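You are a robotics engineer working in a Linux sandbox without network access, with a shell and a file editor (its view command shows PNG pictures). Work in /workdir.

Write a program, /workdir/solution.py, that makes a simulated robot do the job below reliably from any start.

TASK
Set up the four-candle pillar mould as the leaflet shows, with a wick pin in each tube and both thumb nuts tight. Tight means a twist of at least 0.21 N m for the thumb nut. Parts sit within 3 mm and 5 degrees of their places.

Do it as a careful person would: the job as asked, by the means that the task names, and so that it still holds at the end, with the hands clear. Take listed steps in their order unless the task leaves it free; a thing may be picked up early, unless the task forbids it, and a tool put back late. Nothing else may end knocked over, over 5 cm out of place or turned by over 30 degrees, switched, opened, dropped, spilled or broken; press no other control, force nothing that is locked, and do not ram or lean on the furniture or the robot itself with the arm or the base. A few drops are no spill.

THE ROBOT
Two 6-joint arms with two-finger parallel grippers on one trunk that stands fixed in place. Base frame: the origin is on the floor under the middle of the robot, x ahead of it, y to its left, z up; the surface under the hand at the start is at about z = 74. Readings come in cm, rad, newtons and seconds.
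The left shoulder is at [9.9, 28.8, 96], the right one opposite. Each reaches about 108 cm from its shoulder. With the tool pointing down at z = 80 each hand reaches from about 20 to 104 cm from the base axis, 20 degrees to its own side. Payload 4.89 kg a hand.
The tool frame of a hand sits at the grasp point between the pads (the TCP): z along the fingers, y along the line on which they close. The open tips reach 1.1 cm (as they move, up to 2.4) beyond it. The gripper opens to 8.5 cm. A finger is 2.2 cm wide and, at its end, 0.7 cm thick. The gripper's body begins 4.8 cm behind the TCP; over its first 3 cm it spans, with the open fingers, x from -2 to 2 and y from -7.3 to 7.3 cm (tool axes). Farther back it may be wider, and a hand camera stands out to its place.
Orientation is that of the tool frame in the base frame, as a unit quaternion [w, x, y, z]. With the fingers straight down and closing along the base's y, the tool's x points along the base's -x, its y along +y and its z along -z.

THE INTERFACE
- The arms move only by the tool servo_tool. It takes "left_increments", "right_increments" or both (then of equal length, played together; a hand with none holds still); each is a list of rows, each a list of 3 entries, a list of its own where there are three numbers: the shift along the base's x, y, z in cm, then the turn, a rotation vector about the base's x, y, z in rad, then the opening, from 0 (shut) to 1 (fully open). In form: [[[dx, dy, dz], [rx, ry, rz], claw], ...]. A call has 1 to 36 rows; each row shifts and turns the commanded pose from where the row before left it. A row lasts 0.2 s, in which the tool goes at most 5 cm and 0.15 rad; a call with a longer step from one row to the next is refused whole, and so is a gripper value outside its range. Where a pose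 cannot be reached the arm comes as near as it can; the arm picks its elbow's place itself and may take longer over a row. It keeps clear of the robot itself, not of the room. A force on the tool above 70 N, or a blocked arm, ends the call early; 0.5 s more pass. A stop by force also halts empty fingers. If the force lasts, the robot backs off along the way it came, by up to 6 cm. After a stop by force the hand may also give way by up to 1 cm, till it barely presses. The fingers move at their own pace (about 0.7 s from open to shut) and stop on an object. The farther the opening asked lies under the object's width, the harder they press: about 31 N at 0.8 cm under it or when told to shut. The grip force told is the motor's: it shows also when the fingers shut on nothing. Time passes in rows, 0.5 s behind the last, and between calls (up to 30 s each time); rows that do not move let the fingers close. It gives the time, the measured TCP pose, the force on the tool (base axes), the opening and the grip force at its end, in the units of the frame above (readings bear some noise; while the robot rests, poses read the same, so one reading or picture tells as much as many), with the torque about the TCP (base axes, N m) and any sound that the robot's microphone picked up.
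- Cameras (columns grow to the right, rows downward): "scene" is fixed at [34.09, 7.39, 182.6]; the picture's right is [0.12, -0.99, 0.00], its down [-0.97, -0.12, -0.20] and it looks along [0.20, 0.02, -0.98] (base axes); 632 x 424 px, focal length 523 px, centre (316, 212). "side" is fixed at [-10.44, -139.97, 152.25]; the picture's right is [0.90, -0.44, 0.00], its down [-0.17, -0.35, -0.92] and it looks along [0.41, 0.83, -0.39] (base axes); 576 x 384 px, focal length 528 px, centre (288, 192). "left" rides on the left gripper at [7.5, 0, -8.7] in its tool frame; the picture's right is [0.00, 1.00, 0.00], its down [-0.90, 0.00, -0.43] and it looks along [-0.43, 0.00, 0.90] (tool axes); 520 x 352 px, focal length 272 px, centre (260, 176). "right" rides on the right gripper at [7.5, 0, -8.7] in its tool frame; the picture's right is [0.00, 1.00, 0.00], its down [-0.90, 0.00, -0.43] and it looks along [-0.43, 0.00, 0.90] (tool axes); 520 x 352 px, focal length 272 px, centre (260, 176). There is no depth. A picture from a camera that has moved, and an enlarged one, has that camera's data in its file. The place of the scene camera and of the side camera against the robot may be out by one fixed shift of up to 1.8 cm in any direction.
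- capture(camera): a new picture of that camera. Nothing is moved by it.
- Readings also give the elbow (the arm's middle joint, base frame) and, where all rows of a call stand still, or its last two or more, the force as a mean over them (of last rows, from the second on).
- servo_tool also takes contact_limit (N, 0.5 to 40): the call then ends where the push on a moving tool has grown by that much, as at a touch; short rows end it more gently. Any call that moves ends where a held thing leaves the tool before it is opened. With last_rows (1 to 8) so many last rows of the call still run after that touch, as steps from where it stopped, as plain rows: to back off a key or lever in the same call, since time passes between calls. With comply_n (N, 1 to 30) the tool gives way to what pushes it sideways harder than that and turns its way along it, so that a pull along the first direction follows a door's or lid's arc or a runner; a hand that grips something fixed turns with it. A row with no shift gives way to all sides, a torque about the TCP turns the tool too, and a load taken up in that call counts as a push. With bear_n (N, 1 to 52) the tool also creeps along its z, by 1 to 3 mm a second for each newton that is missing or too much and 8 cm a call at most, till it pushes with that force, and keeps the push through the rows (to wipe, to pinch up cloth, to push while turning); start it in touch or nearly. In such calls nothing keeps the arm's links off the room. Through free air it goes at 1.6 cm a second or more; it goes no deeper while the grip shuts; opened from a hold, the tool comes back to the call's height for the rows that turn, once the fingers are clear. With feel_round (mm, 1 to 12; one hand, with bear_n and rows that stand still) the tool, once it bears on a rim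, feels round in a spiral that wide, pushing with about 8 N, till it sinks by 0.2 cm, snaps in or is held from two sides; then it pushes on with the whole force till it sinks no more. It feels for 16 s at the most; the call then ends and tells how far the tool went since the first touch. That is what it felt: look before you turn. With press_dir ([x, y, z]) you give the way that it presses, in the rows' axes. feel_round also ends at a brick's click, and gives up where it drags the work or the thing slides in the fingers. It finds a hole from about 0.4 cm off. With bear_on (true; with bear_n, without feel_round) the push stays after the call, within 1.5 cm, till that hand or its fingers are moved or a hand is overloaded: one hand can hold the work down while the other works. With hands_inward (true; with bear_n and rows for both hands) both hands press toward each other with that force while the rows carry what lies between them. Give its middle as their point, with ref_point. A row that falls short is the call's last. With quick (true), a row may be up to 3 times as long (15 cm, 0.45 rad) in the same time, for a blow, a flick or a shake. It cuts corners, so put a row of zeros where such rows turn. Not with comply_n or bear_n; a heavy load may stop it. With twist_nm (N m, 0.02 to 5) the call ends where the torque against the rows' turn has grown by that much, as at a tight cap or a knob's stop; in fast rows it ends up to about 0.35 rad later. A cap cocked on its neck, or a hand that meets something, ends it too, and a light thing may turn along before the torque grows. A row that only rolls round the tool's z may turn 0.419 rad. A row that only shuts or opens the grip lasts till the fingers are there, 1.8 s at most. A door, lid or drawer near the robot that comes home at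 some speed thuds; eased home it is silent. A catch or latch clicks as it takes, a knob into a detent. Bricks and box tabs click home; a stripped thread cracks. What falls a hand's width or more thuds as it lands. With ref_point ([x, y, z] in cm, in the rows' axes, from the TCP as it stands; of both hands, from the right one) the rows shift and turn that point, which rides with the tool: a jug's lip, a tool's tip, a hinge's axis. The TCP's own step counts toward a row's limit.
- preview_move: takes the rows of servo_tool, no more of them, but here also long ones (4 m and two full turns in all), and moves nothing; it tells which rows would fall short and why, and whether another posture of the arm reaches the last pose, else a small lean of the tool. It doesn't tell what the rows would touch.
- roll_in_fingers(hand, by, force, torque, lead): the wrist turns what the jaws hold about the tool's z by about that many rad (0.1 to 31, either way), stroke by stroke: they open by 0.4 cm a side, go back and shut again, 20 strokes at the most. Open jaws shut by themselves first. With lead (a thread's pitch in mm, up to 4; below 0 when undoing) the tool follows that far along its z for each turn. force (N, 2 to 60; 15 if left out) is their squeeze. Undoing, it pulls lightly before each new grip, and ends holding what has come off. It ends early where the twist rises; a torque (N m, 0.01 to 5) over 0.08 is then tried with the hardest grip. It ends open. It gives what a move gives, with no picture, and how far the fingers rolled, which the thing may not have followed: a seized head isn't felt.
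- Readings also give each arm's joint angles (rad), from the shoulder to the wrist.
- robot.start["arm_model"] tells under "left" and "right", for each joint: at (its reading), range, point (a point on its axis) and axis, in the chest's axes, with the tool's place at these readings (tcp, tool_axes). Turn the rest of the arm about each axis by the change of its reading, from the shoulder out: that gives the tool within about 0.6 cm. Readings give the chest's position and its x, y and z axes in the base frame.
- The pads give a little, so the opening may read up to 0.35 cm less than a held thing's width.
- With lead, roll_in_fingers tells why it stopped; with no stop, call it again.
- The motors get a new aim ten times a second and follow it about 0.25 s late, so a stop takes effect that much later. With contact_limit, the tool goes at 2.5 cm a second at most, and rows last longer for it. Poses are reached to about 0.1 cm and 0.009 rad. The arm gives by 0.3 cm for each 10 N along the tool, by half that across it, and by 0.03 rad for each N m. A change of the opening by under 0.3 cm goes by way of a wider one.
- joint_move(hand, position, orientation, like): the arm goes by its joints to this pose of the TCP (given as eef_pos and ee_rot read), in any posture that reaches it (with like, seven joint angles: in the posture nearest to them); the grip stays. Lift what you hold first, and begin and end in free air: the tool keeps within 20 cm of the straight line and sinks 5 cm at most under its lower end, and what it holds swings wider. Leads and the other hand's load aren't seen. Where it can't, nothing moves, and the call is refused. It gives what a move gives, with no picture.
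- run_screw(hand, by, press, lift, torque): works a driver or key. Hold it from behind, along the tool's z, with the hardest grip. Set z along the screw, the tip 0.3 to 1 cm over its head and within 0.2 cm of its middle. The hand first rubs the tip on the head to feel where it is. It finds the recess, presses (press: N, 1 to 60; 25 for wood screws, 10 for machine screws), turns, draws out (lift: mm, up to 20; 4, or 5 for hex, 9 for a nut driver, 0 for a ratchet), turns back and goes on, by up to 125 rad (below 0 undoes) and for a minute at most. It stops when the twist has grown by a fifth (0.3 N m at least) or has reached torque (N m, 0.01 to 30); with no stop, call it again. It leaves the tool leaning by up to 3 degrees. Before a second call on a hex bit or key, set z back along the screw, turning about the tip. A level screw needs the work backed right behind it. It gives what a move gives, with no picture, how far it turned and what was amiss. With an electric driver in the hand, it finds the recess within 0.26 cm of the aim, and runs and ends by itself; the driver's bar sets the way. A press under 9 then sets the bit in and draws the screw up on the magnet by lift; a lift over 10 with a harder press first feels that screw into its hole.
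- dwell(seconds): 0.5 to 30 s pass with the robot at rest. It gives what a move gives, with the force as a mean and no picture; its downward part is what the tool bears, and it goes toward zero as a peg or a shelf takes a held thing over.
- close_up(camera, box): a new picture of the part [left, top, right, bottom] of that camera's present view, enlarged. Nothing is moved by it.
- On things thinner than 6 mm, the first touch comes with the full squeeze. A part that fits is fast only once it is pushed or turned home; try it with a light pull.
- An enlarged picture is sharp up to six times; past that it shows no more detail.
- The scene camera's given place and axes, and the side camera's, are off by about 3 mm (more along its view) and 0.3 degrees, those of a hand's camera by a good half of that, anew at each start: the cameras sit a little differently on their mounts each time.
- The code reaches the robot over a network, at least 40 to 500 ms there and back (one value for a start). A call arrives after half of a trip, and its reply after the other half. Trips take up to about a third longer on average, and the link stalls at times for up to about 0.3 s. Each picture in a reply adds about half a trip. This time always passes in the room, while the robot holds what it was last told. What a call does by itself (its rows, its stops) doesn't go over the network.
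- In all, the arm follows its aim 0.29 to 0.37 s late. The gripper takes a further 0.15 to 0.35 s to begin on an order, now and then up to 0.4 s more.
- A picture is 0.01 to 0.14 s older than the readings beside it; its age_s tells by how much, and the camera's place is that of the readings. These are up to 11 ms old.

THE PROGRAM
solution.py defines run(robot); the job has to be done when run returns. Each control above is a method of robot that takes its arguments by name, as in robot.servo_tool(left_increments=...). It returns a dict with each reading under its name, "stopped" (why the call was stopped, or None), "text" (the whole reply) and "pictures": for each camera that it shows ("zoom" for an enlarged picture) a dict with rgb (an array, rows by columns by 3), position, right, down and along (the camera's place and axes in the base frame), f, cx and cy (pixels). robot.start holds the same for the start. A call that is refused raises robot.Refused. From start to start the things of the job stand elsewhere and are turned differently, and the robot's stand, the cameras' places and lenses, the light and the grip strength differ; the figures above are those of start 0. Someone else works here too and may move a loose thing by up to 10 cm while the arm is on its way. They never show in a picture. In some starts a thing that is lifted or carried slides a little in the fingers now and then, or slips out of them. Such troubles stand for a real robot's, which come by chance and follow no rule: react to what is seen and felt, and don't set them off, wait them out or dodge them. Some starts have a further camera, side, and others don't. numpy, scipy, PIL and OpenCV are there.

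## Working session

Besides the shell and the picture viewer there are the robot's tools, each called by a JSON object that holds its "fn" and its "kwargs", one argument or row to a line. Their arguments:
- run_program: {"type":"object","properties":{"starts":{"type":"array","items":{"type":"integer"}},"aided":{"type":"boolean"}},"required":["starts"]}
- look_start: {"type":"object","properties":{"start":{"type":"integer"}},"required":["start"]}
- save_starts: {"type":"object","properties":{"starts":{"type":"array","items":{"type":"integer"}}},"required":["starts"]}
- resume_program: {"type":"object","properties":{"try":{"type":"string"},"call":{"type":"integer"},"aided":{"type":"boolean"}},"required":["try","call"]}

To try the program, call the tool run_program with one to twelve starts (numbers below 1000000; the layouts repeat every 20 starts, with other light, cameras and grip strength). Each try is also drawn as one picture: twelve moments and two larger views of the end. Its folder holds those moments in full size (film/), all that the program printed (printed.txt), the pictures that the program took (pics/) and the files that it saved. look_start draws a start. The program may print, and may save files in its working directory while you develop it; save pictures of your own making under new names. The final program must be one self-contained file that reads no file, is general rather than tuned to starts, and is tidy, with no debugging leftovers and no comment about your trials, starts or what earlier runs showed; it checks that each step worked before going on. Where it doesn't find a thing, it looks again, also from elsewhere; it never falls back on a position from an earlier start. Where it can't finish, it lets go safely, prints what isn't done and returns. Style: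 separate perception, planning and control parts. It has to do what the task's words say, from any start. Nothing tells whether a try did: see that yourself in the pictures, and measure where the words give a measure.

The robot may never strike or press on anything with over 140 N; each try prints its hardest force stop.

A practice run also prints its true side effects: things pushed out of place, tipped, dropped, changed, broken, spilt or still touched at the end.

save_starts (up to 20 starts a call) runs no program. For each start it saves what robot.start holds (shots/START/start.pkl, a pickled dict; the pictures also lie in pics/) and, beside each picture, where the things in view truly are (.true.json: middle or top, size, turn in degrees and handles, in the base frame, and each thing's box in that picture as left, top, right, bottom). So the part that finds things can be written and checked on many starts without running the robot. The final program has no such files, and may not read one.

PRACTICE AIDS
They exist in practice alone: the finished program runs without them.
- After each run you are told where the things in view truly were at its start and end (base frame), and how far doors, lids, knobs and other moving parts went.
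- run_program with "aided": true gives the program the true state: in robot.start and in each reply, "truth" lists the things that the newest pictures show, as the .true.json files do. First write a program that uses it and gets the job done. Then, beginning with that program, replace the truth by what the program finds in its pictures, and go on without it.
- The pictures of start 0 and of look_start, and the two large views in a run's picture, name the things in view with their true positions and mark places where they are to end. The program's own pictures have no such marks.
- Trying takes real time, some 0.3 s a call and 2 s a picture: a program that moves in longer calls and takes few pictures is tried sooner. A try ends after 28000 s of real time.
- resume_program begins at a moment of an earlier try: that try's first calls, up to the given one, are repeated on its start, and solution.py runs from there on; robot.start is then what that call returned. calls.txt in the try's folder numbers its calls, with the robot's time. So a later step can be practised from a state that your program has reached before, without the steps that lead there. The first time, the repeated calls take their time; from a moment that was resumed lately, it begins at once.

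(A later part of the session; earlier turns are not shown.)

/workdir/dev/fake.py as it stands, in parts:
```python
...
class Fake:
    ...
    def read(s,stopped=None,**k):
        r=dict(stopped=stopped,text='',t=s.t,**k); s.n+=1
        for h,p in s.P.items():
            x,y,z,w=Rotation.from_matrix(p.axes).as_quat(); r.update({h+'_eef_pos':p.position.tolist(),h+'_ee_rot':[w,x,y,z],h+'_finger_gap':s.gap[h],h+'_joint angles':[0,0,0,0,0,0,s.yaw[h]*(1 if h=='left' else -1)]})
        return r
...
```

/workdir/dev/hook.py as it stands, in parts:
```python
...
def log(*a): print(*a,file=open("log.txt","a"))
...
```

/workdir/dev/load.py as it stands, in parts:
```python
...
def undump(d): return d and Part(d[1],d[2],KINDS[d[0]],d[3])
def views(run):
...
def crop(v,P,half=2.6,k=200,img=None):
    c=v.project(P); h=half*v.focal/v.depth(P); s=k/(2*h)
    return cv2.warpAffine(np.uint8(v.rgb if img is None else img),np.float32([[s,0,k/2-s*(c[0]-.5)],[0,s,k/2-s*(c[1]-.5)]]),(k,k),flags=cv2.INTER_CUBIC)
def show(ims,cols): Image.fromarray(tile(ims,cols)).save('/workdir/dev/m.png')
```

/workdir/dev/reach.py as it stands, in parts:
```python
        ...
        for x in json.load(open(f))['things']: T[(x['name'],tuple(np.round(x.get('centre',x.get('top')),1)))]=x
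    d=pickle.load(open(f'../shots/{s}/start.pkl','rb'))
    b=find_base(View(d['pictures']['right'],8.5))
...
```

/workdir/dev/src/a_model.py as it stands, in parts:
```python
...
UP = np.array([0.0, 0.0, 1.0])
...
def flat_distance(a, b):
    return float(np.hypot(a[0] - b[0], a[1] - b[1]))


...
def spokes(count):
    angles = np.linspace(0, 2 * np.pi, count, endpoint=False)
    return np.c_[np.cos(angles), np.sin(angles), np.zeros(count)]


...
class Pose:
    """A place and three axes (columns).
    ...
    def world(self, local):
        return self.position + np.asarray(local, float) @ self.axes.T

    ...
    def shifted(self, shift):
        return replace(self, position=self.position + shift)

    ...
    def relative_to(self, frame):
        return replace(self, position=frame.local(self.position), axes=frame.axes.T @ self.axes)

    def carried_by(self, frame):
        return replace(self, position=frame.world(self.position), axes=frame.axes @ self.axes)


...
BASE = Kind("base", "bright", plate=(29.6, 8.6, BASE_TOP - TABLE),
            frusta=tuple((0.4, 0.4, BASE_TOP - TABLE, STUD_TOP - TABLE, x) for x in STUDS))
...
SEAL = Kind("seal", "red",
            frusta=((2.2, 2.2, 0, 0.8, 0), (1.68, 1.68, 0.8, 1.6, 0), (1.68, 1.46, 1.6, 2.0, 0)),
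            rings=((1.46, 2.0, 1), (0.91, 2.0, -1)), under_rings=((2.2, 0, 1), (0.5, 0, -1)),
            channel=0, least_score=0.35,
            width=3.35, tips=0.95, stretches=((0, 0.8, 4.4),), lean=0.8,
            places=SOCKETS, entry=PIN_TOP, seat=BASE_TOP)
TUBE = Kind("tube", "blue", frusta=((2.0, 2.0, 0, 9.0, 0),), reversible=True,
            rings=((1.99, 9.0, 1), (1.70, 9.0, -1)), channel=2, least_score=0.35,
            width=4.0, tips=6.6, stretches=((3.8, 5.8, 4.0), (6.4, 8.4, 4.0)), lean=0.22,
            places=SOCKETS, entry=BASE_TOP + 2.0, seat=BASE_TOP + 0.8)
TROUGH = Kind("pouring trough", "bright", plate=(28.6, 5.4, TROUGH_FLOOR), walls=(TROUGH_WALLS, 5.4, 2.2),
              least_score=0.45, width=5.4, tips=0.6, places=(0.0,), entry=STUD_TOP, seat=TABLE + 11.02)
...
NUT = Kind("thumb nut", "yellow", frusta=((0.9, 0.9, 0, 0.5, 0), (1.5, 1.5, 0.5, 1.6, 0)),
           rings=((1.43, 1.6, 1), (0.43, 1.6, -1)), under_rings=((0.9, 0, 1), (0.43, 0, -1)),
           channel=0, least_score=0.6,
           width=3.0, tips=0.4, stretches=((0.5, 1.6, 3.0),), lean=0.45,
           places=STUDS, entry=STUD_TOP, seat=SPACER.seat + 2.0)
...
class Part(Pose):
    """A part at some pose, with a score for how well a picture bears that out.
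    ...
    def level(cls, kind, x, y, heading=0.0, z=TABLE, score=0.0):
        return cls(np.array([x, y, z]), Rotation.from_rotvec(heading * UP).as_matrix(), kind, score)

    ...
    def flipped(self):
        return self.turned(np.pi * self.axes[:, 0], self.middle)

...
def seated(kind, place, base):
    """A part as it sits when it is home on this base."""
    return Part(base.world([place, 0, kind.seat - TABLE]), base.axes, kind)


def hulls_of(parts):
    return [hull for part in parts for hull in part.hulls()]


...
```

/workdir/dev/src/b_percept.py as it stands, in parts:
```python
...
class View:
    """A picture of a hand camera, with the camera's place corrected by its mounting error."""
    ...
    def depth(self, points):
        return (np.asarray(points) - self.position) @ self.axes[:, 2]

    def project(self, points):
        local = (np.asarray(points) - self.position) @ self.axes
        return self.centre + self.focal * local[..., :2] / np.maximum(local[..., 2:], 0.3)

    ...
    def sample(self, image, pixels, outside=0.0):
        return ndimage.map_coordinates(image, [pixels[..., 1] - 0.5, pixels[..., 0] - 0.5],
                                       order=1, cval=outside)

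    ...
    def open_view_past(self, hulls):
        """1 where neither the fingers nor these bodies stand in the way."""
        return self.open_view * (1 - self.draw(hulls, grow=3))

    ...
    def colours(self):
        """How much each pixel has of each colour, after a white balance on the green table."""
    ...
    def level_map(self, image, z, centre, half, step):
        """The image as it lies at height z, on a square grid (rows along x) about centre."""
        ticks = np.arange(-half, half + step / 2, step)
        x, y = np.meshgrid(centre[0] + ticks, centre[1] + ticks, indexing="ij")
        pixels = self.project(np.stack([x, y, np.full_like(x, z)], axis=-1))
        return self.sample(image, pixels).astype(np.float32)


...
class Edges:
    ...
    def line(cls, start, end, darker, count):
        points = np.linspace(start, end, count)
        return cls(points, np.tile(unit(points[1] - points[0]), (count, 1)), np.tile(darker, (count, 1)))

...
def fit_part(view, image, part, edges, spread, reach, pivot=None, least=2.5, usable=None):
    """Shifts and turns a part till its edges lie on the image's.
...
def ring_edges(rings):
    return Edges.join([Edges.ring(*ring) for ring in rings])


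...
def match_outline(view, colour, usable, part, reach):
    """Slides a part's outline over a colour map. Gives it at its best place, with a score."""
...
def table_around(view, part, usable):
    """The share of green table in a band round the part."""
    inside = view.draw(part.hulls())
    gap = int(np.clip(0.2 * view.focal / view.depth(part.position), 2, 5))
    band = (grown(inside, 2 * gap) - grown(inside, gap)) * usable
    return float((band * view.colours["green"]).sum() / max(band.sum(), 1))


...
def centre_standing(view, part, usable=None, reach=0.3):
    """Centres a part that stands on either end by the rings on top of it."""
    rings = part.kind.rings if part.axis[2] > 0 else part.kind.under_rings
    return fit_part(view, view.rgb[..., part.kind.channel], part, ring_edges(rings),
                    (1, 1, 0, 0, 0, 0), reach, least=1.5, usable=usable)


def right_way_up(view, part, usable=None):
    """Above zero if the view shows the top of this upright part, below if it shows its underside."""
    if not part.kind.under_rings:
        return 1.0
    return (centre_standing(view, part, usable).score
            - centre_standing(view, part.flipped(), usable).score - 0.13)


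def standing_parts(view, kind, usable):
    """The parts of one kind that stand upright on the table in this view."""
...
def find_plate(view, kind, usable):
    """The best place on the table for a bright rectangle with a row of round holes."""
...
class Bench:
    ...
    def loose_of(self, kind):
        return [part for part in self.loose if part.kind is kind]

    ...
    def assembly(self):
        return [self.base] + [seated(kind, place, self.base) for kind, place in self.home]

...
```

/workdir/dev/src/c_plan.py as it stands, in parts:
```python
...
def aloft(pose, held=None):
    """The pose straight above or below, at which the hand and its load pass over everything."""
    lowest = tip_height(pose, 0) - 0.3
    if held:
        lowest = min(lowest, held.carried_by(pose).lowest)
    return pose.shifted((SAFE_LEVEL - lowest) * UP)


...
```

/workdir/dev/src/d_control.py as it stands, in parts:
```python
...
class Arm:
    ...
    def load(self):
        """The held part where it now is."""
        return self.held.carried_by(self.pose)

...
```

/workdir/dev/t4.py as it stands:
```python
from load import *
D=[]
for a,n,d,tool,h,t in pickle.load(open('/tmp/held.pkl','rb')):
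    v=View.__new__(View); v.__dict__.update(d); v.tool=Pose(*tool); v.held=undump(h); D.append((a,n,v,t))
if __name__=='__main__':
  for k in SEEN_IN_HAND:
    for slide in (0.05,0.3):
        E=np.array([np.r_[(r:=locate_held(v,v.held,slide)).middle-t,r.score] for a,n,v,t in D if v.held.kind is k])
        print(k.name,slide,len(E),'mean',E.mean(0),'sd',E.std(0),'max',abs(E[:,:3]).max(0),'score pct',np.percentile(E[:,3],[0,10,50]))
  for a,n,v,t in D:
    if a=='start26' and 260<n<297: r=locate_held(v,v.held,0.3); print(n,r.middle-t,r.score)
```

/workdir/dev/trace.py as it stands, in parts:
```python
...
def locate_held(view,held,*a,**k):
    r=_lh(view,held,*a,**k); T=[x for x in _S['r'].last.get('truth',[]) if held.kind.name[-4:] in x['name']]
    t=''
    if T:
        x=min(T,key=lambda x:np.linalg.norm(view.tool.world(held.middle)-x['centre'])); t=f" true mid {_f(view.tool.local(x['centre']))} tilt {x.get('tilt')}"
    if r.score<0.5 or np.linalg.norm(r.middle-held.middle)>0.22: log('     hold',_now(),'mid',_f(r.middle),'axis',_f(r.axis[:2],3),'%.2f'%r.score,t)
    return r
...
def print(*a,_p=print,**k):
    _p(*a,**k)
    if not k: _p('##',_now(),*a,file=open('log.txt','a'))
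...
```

View /workdir/dev/m.png

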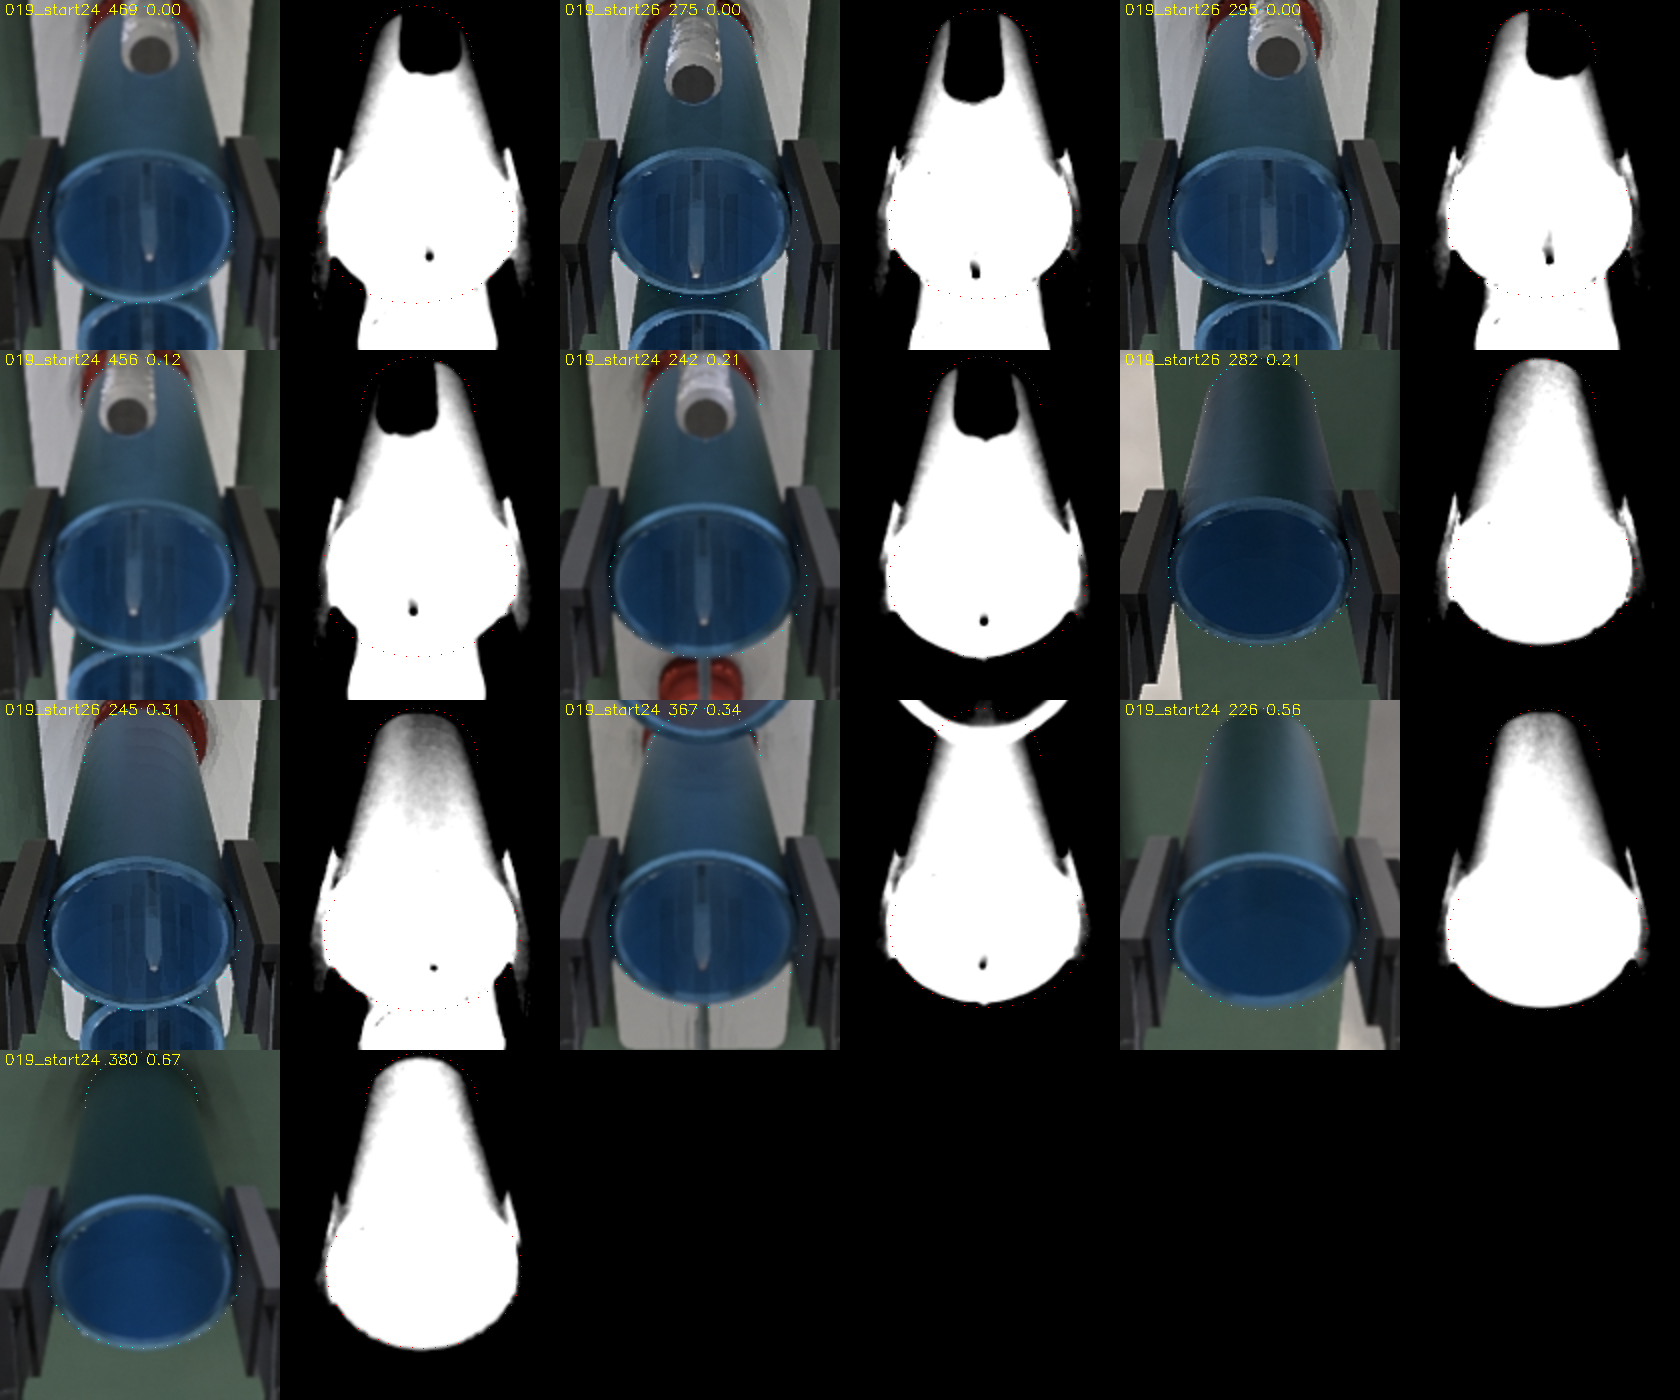

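```bash
cd /workdir/dev; cat > tmp.py <<'E'
exec(open('t4.py').read().split("if __name__")[0])
def lh(view,held,mode):
    kind, part = held.kind, held.carried_by(view.tool)
    pads = Pose(view.tool.world(1.2 * UP), view.tool.axes)
    if mode=='old': return locate_held(view,held,0.3)
    if mode=='inner': image,edges=view.rgb[...,kind.channel],ring_edges(kind.rings[1:])
    if mode=='both': image,edges=view.rgb[...,kind.channel],ring_edges(kind.rings)
    return max((fit_part(view, image, part.shifted(s*view.tool.axis), edges, (0.2,0.02,0.4,0,0,0), 0.25, pads, least=1.5).relative_to(view.tool) for s in (0,0.4,0.8)),key=lambda p:p.score)
for k in (TUBE,SEAL):
  for mode in ('old','inner','both'):
    E=[];ref=None;A=[]
    for a,n,v,t in D:
        if v.held.kind is not k: continue
        r=lh(v,v.held,mode)
        if v.label=='pick': ref=r.middle-t; A.append(np.r_[ref,r.score]); continue
        if v.tool.position[2]>aloft(v.tool,v.held).position[2]-0.5 and flat_distance(v.tool.position,seated(k,0,undump(v.rec['base'])).position)>8.6 and ref is not None:
            E.append(np.r_[r.middle-t-ref,r.score])
    E=np.array(E);A=np.array(A); print(k.name,mode,'pick',len(A),A.mean(0),A.std(0),A[:,3].min().round(2),'| diff',len(E),'mean',E.mean(0),'sd',E.std(0),'max',abs(E[:,:3]).max(0),E[:,3].min().round(2))
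E
python3 tmp.py
```

```text
tube old pick 21 [-0.186 -0.001  0.189  0.644] [0.105 0.042 0.059 0.076] 0.46 | diff 22 mean [ 0.041 -0.044  0.023  0.578] sd [0.069 0.069 0.046 0.042] max [0.145 0.176 0.138] 0.5
tube inner pick 21 [ 0.333 -0.014 -0.32   0.707] [0.128 0.041 0.112 0.068] 0.59 | diff 22 mean [-0.012 -0.029  0.081  0.723] sd [0.228 0.068 0.202 0.069] max [0.469 0.176 0.443] 0.55
tube both pick 21 [-0.015  0.002 -0.002  0.67 ] [0.092 0.041 0.07  0.133] 0.39 | diff 22 mean [ 0.065 -0.043  0.014  0.672] sd [0.133 0.064 0.089 0.105] max [0.527 0.172 0.351] 0.52
seal old pick 21 [-0.179  0.004  0.171  0.801] [0.064 0.047 0.043 0.033] 0.74 | diff 13 mean [ 0.041 -0.008  0.027  0.78 ] sd [0.066 0.073 0.048 0.097] max [0.168 0.141 0.1  ] 0.53
seal inner pick 21 [-0.175  0.001  0.189  0.746] [0.07  0.047 0.082 0.073] 0.65 | diff 13 mean [ 0.049 -0.004 -0.008  0.678] sd [0.067 0.07  0.044 0.089] max [0.145 0.118 0.082] 0.52
seal both pick 21 [-0.119  0.001  0.107  0.657] [0.067 0.046 0.053 0.058] 0.58 | diff 13 mean [ 0.023 -0.007  0.032  0.468] sd [0.091 0.071 0.137 0.073] max [0.179 0.12  0.431] 0.37
```

```bash
cd /workdir/runs; sed -n '76,160p' 019_start26/log.txt | cut -c1-330
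```

```text
     got gap 3.92 N 32.9 held [-0.13 -0.00 8.97] [0.00 0.00 -1.00]
     touch [325 806.3] tcp [68.04 2.37 86.11] goal z 85.87 foot [8.12 -0.03 77.14] F [0.3, -0.6, -1.5] (0.15, 3)
     IN [326 809.8] 8.1 foot [8.13 -0.08 76.49]
     inspect True [68.0 2.1 80.9]  true [68.0, 2.1, 81.0] tilt 0
[332 809.8] TAKE pouring trough right [81.8 -9.0 75.1] 0.98  ang [-76 0] room 2.00 gap 7.2  true [81.8, -9.1, 75.1] tilt 0
     got gap 5.39 N 33.0 held [0.00 0.00 2.76] [0.00 -0.00 -1.00]
     touch [346 853.9] tcp [67.98 -5.87 91.56] goal z 91.11 foot [0.08 0.01 88.80] F [-0.7, -0.4, -2.0] (0.15, 3)
   [347 t=862.8] servo_tool stopped in row 2 (right hand): it sank and bears again, or is held fro ['the right tool went since the first touch: [-0.02, -0.11, 0.01]']
     feel_round [347 862.8] foot [-0.07 -0.01 85.05] F [0.4, 1.6, -2.1]
     IN [347 862.8] 0.0 foot [-0.07 -0.01 85.05]
     inspect True [68.0 -6.0 86.1]  true [68.0, -6.0, 86.1] tilt 0
[353 862.8] TAKE spacer sleeve right [50.4 -20.6 75.0] 0.42  ang [0 0] room 2.00 gap 3.7  true [50.4, -20.6, 75.0] tilt 0
     got gap 1.85 N 32.8 held [-0.01 0.00 2.91] [0.00 -0.00 -1.00]
     touch [365 906.9] tcp [68.05 -18.75 90.09] goal z 89.53 foot [-12.82 -0.03 87.18] F [-0.6, 0.2, -0.5] (0.3, 3)
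   [366 t=913.4] servo_tool stopped in row 2 (right hand): it sank and bears again, or is held fro ['the right tool went since the first touch: [-0.1, -0.07, 0.01]']
     feel_round [366 913.4] foot [-12.87 0.03 85.91] F [1.0, 1.4, 1.1]
     IN [366 913.4] -12.8 foot [-12.87 0.03 85.91]
     base [370 913.4] True [-0.05 -0.05] 0.0010 1.00
     inspect True [68.0 -18.8 86.9]  true [68.0, -18.8, 86.9] tilt 0
[372 913.4] TAKE spacer sleeve right [56.0 8.0 75.0] 0.50  ang [0 0] room 2.00 gap 3.7  true [56.0, 8.0, 75.0] tilt 0
     got gap 1.88 N 33.1 held [-0.01 0.00 3.00] [-0.00 -0.00 -1.00]
     base [380 913.4] True [0.03 0.05] -0.0017 1.00
     touch [386 960.9] tcp [68.00 6.86 90.18] goal z 89.62 foot [12.80 -0.02 87.18] F [0.4, -0.8, 0.0] (0.3, 3)
   [387 t=966.7] servo_tool stopped in row 2 (right hand): it sank and bears again, or is held fro ['the right tool went since the first touch: [-0.06, -0.12, 0.01]']
     feel_round [387 966.7] foot [12.69 -0.04 85.90] F [0.1, 0.7, -0.1]
     IN [387 966.7] 12.8 foot [12.69 -0.04 85.90]
     inspect True [68.0 6.8 86.9]  true [68.0, 6.7, 86.9] tilt 0
[393 966.7] TAKE thumb nut right [78.1 -35.9 74.8] 0.97  ang [0 0] room 2.00 gap 4.8  true [54.9, -13.1, 74.8] tilt 0
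     got gap 2.93 N 32.9 held [0.02 0.00 2.80] [0.01 -0.00 -1.00]
     touch [405 1010.4] tcp [67.99 -18.76 91.51] goal z 91.15 foot [-12.80 -0.01 88.71] F [0.2, 0.0, -0.8] (0.15, 3)
     spin [406 1016.2] foot [-12.84 -0.03 88.52] F [2.1, 1.5, 0.8]
     touch [407 1018.1] tcp [68.00 -18.85 91.32] goal z 91.82 foot [-12.85 -0.04 88.52] F [-0.1, -0.7, -0.3] (0.1, 3)
     IN [407 1018.1] -12.8 foot [-12.85 -0.04 88.52]
   [408 t=1082.3] roll_in_fingers None ['fingers rolled: 16.406', 'strokes: 6']
   [409 t=1122.8] roll_in_fingers None ['fingers rolled: 8.587', 'strokes: 4']
     ROLL [409 1122.8] (25, 0.1) (np.float64(24.993), False) [68.01 -18.86 90.85]
[412 1122.8] TAKE thumb nut right [54.9 -13.1 74.8] 0.97  ang [0 0] room 2.00 gap 4.8  true [54.9, -13.1, 74.8] tilt 0
     got gap 2.89 N 33.1 held [0.02 0.00 2.78] [0.00 -0.00 -1.00]
     touch [424 1159.6] tcp [68.00 6.96 91.70] goal z 91.13 foot [12.88 -0.05 88.92] F [1.0, -1.6, -0.5] (0.15, 3)
   [425 t=1166.3] servo_tool stopped in row 2 (right hand): it sank and bears again, or is held fro ['the right tool went since the first touch: [0.04, -0.14, -0.28]']
     feel_round [425 1166.3] foot [12.77 -0.05 88.62] F [-0.9, 1.0, 0.0]
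     spin [426 1172.0] foot [12.74 -0.06 88.53] F [-0.3, -1.0, 4.8]
     touch [427 1173.9] tcp [68.02 6.75 91.31] goal z 91.81 foot [12.74 -0.06 88.53] F [-0.3, -0.2, -0.7] (0.1, 3)
     IN [427 1173.9] 12.8 foot [12.74 -0.06 88.53]
   [428 t=1239.0] roll_in_fingers None ['fingers rolled: 16.232', 'strokes: 6']
   [429 t=1280.5] roll_in_fingers None ['fingers rolled: 8.762', 'strokes: 4']
     ROLL [429 1280.5] (25, 0.1) (np.float64(24.994), False) [68.00 6.74 90.81]
   [439 t=1349.6] roll_in_fingers the twist at the wrist rose to the torque asked for ['fingers rolled: 10.455', 'strokes: 6', 'stopped: the twist at the wrist rose to the torque asked for']
     ROLL [439 1349.6] (30, 0.1) (np.float64(10.455), True) [68.00 6.78 90.63]
   [440 t=1361.5] roll_in_fingers None ['fingers rolled: -2.496', 'strokes: 2']
     ROLL [440 1361.5] (-2.5, 0.33) (np.float64(2.496), False) [67.98 6.80 90.67]
   [451 t=1431.8] roll_in_fingers the twist at the wrist rose to the torque asked for ['fingers rolled: 10.437', 'strokes: 6', 'stopped: the twist at the wrist rose to the torque asked for']
     ROLL [451 1431.8] (30, 0.33) (np.float64(10.437), True) [67.97 -18.79 90.58]
   [458 t=1460.7] roll_in_fingers the twist at the wrist rose to the torque asked for ['fingers rolled: 1.344', 'strokes: 3', 'stopped: the twist at the wrist rose to the torque asked for']
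     ROLL [458 1460.7] (30, 0.33) (np.float64(1.344), True) [67.99 6.83 90.76]
   [465 t=1543.8] roll_in_fingers the twist at the wrist rose to the torque asked for ['fingers rolled: 6.597', 'strokes: 9', 'stopped: the twist at the wrist rose to the torque asked for']
     ROLL [465 1543.8] (30, 0.33) (np.float64(6.597), True) [68.01 -18.80 90.89]
     base [468 1543.8] True [0.05 0.02] -0.0009 1.00
   [472 t=1569.1] roll_in_fingers the twist at the wrist rose to the torque asked for ['fingers rolled: 0.0', 'strokes: 2', 'stopped: the twist at the wrist rose to the torque asked for']
     ROLL [472 1569.1] (30, 0.33) (np.float64(0.0), True) [68.07 6.80 90.82]
     base [475 1569.1] True [-0.06 -0.01] 0.0014 1.00
     inspect True [68.0 -18.8 88.7]  true [68.0, 6.8, 88.7] tilt 0
     inspect True [67.9 6.8 88.7]  true [68.0, 6.8, 88.7] tilt 0
     inspect True [68.0 -6.0 86.1]  true [68.0, -6.0, 86.1] tilt 0
END [480 1584.9] real 4945
```

```bash
cd /workdir/dev; grep -n "isn't where" ../runs/01[89]*/log.txt | cut -c1-120; cat > tmp.py <<'E'
from load import *
import re
ims=[]
for run in sorted(glob.glob('../runs/019_*')):
    ns=[int(m) for m in re.findall(r"\[(\d+) [\d.None]+\] Trying again: the seal isn't where",open(run+'/log.txt').read())]
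    if not ns: continue
    V=views(run)
    for n in ns:
        v=V[n]; b=v.bench; usable=v.open_view_past(hulls_of(b.assembly()+b.loose_of(TROUGH)))
        old=min(b.loose_of(SEAL),key=lambda p:flat_distance(p.position,v.tool.position))
        T=min([x for x in v.truth if 'seal' in x['name']],key=lambda x:flat_distance(x['centre'],v.tool.position))
        p=Part.level(SEAL,*T['centre'][:2]); m=match_outline(v,v.colours['red'],usable,p,2); c=centre_standing(v,m,usable); f=centre_standing(v,c.flipped(),usable)
        print(run,n,old.position,T['centre'],'outline %.2f table %.2f rings %.2f flipped %.2f'%(m.score,table_around(v,m,usable),c.score,f.score),right_way_up(v,c,usable),[q.position for q in standing_parts(v,SEAL,usable)])
        ims.append(crop(v,p.middle,4,300))
show(ims,4)
E
python3 tmp.py
```

```text
../runs/018_start3/log.txt:221:## [406 919.2] the spacer sleeve isn't where it was
../runs/019_start0/log.txt:144:## [519 1447.2] Trying again: the seal isn't where it was.
../runs/019_start26/log.txt:23:## [106 237.6] Trying again: the seal isn't where it was.
../runs/019_start0 519 [50.65  14.767 74.   ] [50.5, 14.8, 75.0] outline 0.91 table 0.99 rings 0.73 flipped 0.60 -0.0050000000000000044 []
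../runs/019_start26 106 [49.565  7.833 74.   ] [49.6, 7.7, 75.0] outline 0.91 table 0.99 rings 0.54 flipped 0.42 -0.01541666666666669 [array([60.196, 38.396, 74.   ]), array([73.958, 20.325, 74.   ])]
```

View /workdir/dev/m.png

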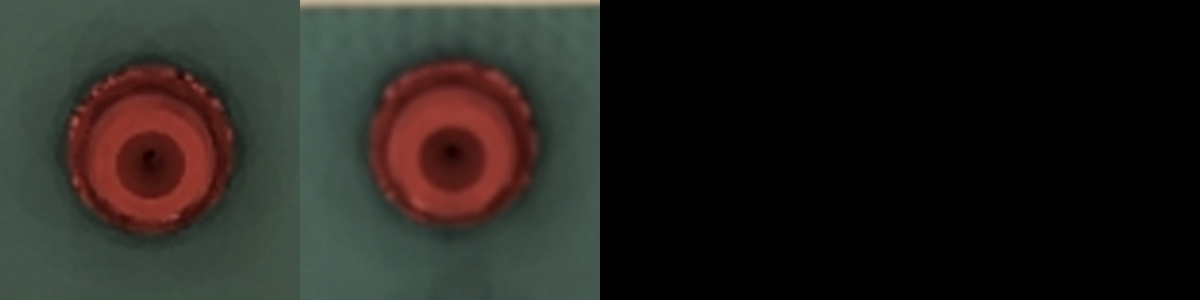

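```bash
cd /workdir/dev; cat > tmp.py <<'E'
from load import *
from multiprocessing import Pool
def work(run):
    out=[]
    V=views(run)
    for n,v in V.items():
        if v.held or not hasattr(v,'bench') or v.label=='survey': continue
        for x in v.truth:
            k=SEAL if 'seal' in x['name'] else NUT if 'nut' in x['name'] else None
            if k and x['centre'][2]<75.1 and (x.get('tilt',0)<2 or x.get('tilt',0)>178):
                p=Part.level(k,*x['centre'][:2]); px=v.project(p.world(k.radius*spokes(8)+[0,0,1]))
                if v.sample(v.open_view,px).min()<.9 or v.depth(p.position)>45: continue
                c=centre_standing(v,p); f=centre_standing(v,c.flipped())
                if max(c.score,f.score)<.3: continue
                q=c if c.score>f.score else f.flipped()
                ring=lambda r,z:v.sample(v.rgb[...,0],v.project(q.world(r*spokes(24)+[0,0,z]))).mean()
                out.append((k is SEAL,x.get('tilt',0)>90,c.score,f.score,ring(1.2,2)/ring(.68,2),v.depth(p.position)))
    return out
with Pool(4) as P: E=np.array(sum(P.map(work,sorted(glob.glob('../runs/01[89]_*'))),[]),float)
for s in(1,0):
  for inv in(0,1):
    e=E[(E[:,0]==s)&(E[:,1]==inv)]
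    if len(e): print('seal' if s else 'nut','inv' if inv else 'up',len(e),'diff',np.percentile(e[:,2]-e[:,3],[0,1,5,50,95,99,100]),'ratio',np.percentile(e[:,4],[0,1,5,50,95,99,100]))
E
python3 tmp.py
```

```text
seal up 590 diff [0.052 0.125 0.328 0.708 0.833 0.865 0.927] ratio [0.99  1.314 1.426 1.735 1.978 2.099 2.197]
seal inv 68 diff [-0.979 -0.972 -0.896 -0.844 -0.532 -0.476 -0.469] ratio [1.04  1.045 1.052 1.075 1.105 1.117 1.128]
nut up 155 diff [0.24  0.287 0.403 0.49  0.604 0.615 0.615] ratio [0.676 0.715 0.824 0.901 0.995 1.004 1.005]
```

```bash
cd /workdir/dev; cat > tmp.py <<'E'
from load import *
ims=[]
for s in range(20):
    d=pickle.load(open(f'../shots/{s}/start.pkl','rb'))
    v=View(d['pictures']['right'],8.5); b=find_plate(v,BASE,v.open_view)
    sc=View(d['pictures']['scene'],8.5)
    c=b.position+[15,0,0]
    im=np.dstack([sc.level_map(sc.rgb[...,k],74,c,30,0.2) for k in range(3)])[::-1,::-1]
    im=np.ascontiguousarray(np.uint8(im))
    for y in(-20,-10,0,10,20): cv2.line(im,(150-5*y,0),(150-5*y,150),(255,255,0),1)
    cv2.line(im,(0,150-5*8),(300,150-5*8),(255,0,0),1)
    cv2.putText(im,f'{s} {np.degrees(b.heading):.0f}',(4,290),0,.5,(255,255,0)); ims.append(im)
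show(ims,5)
E
python3 tmp.py
```

```text
(no output)
```

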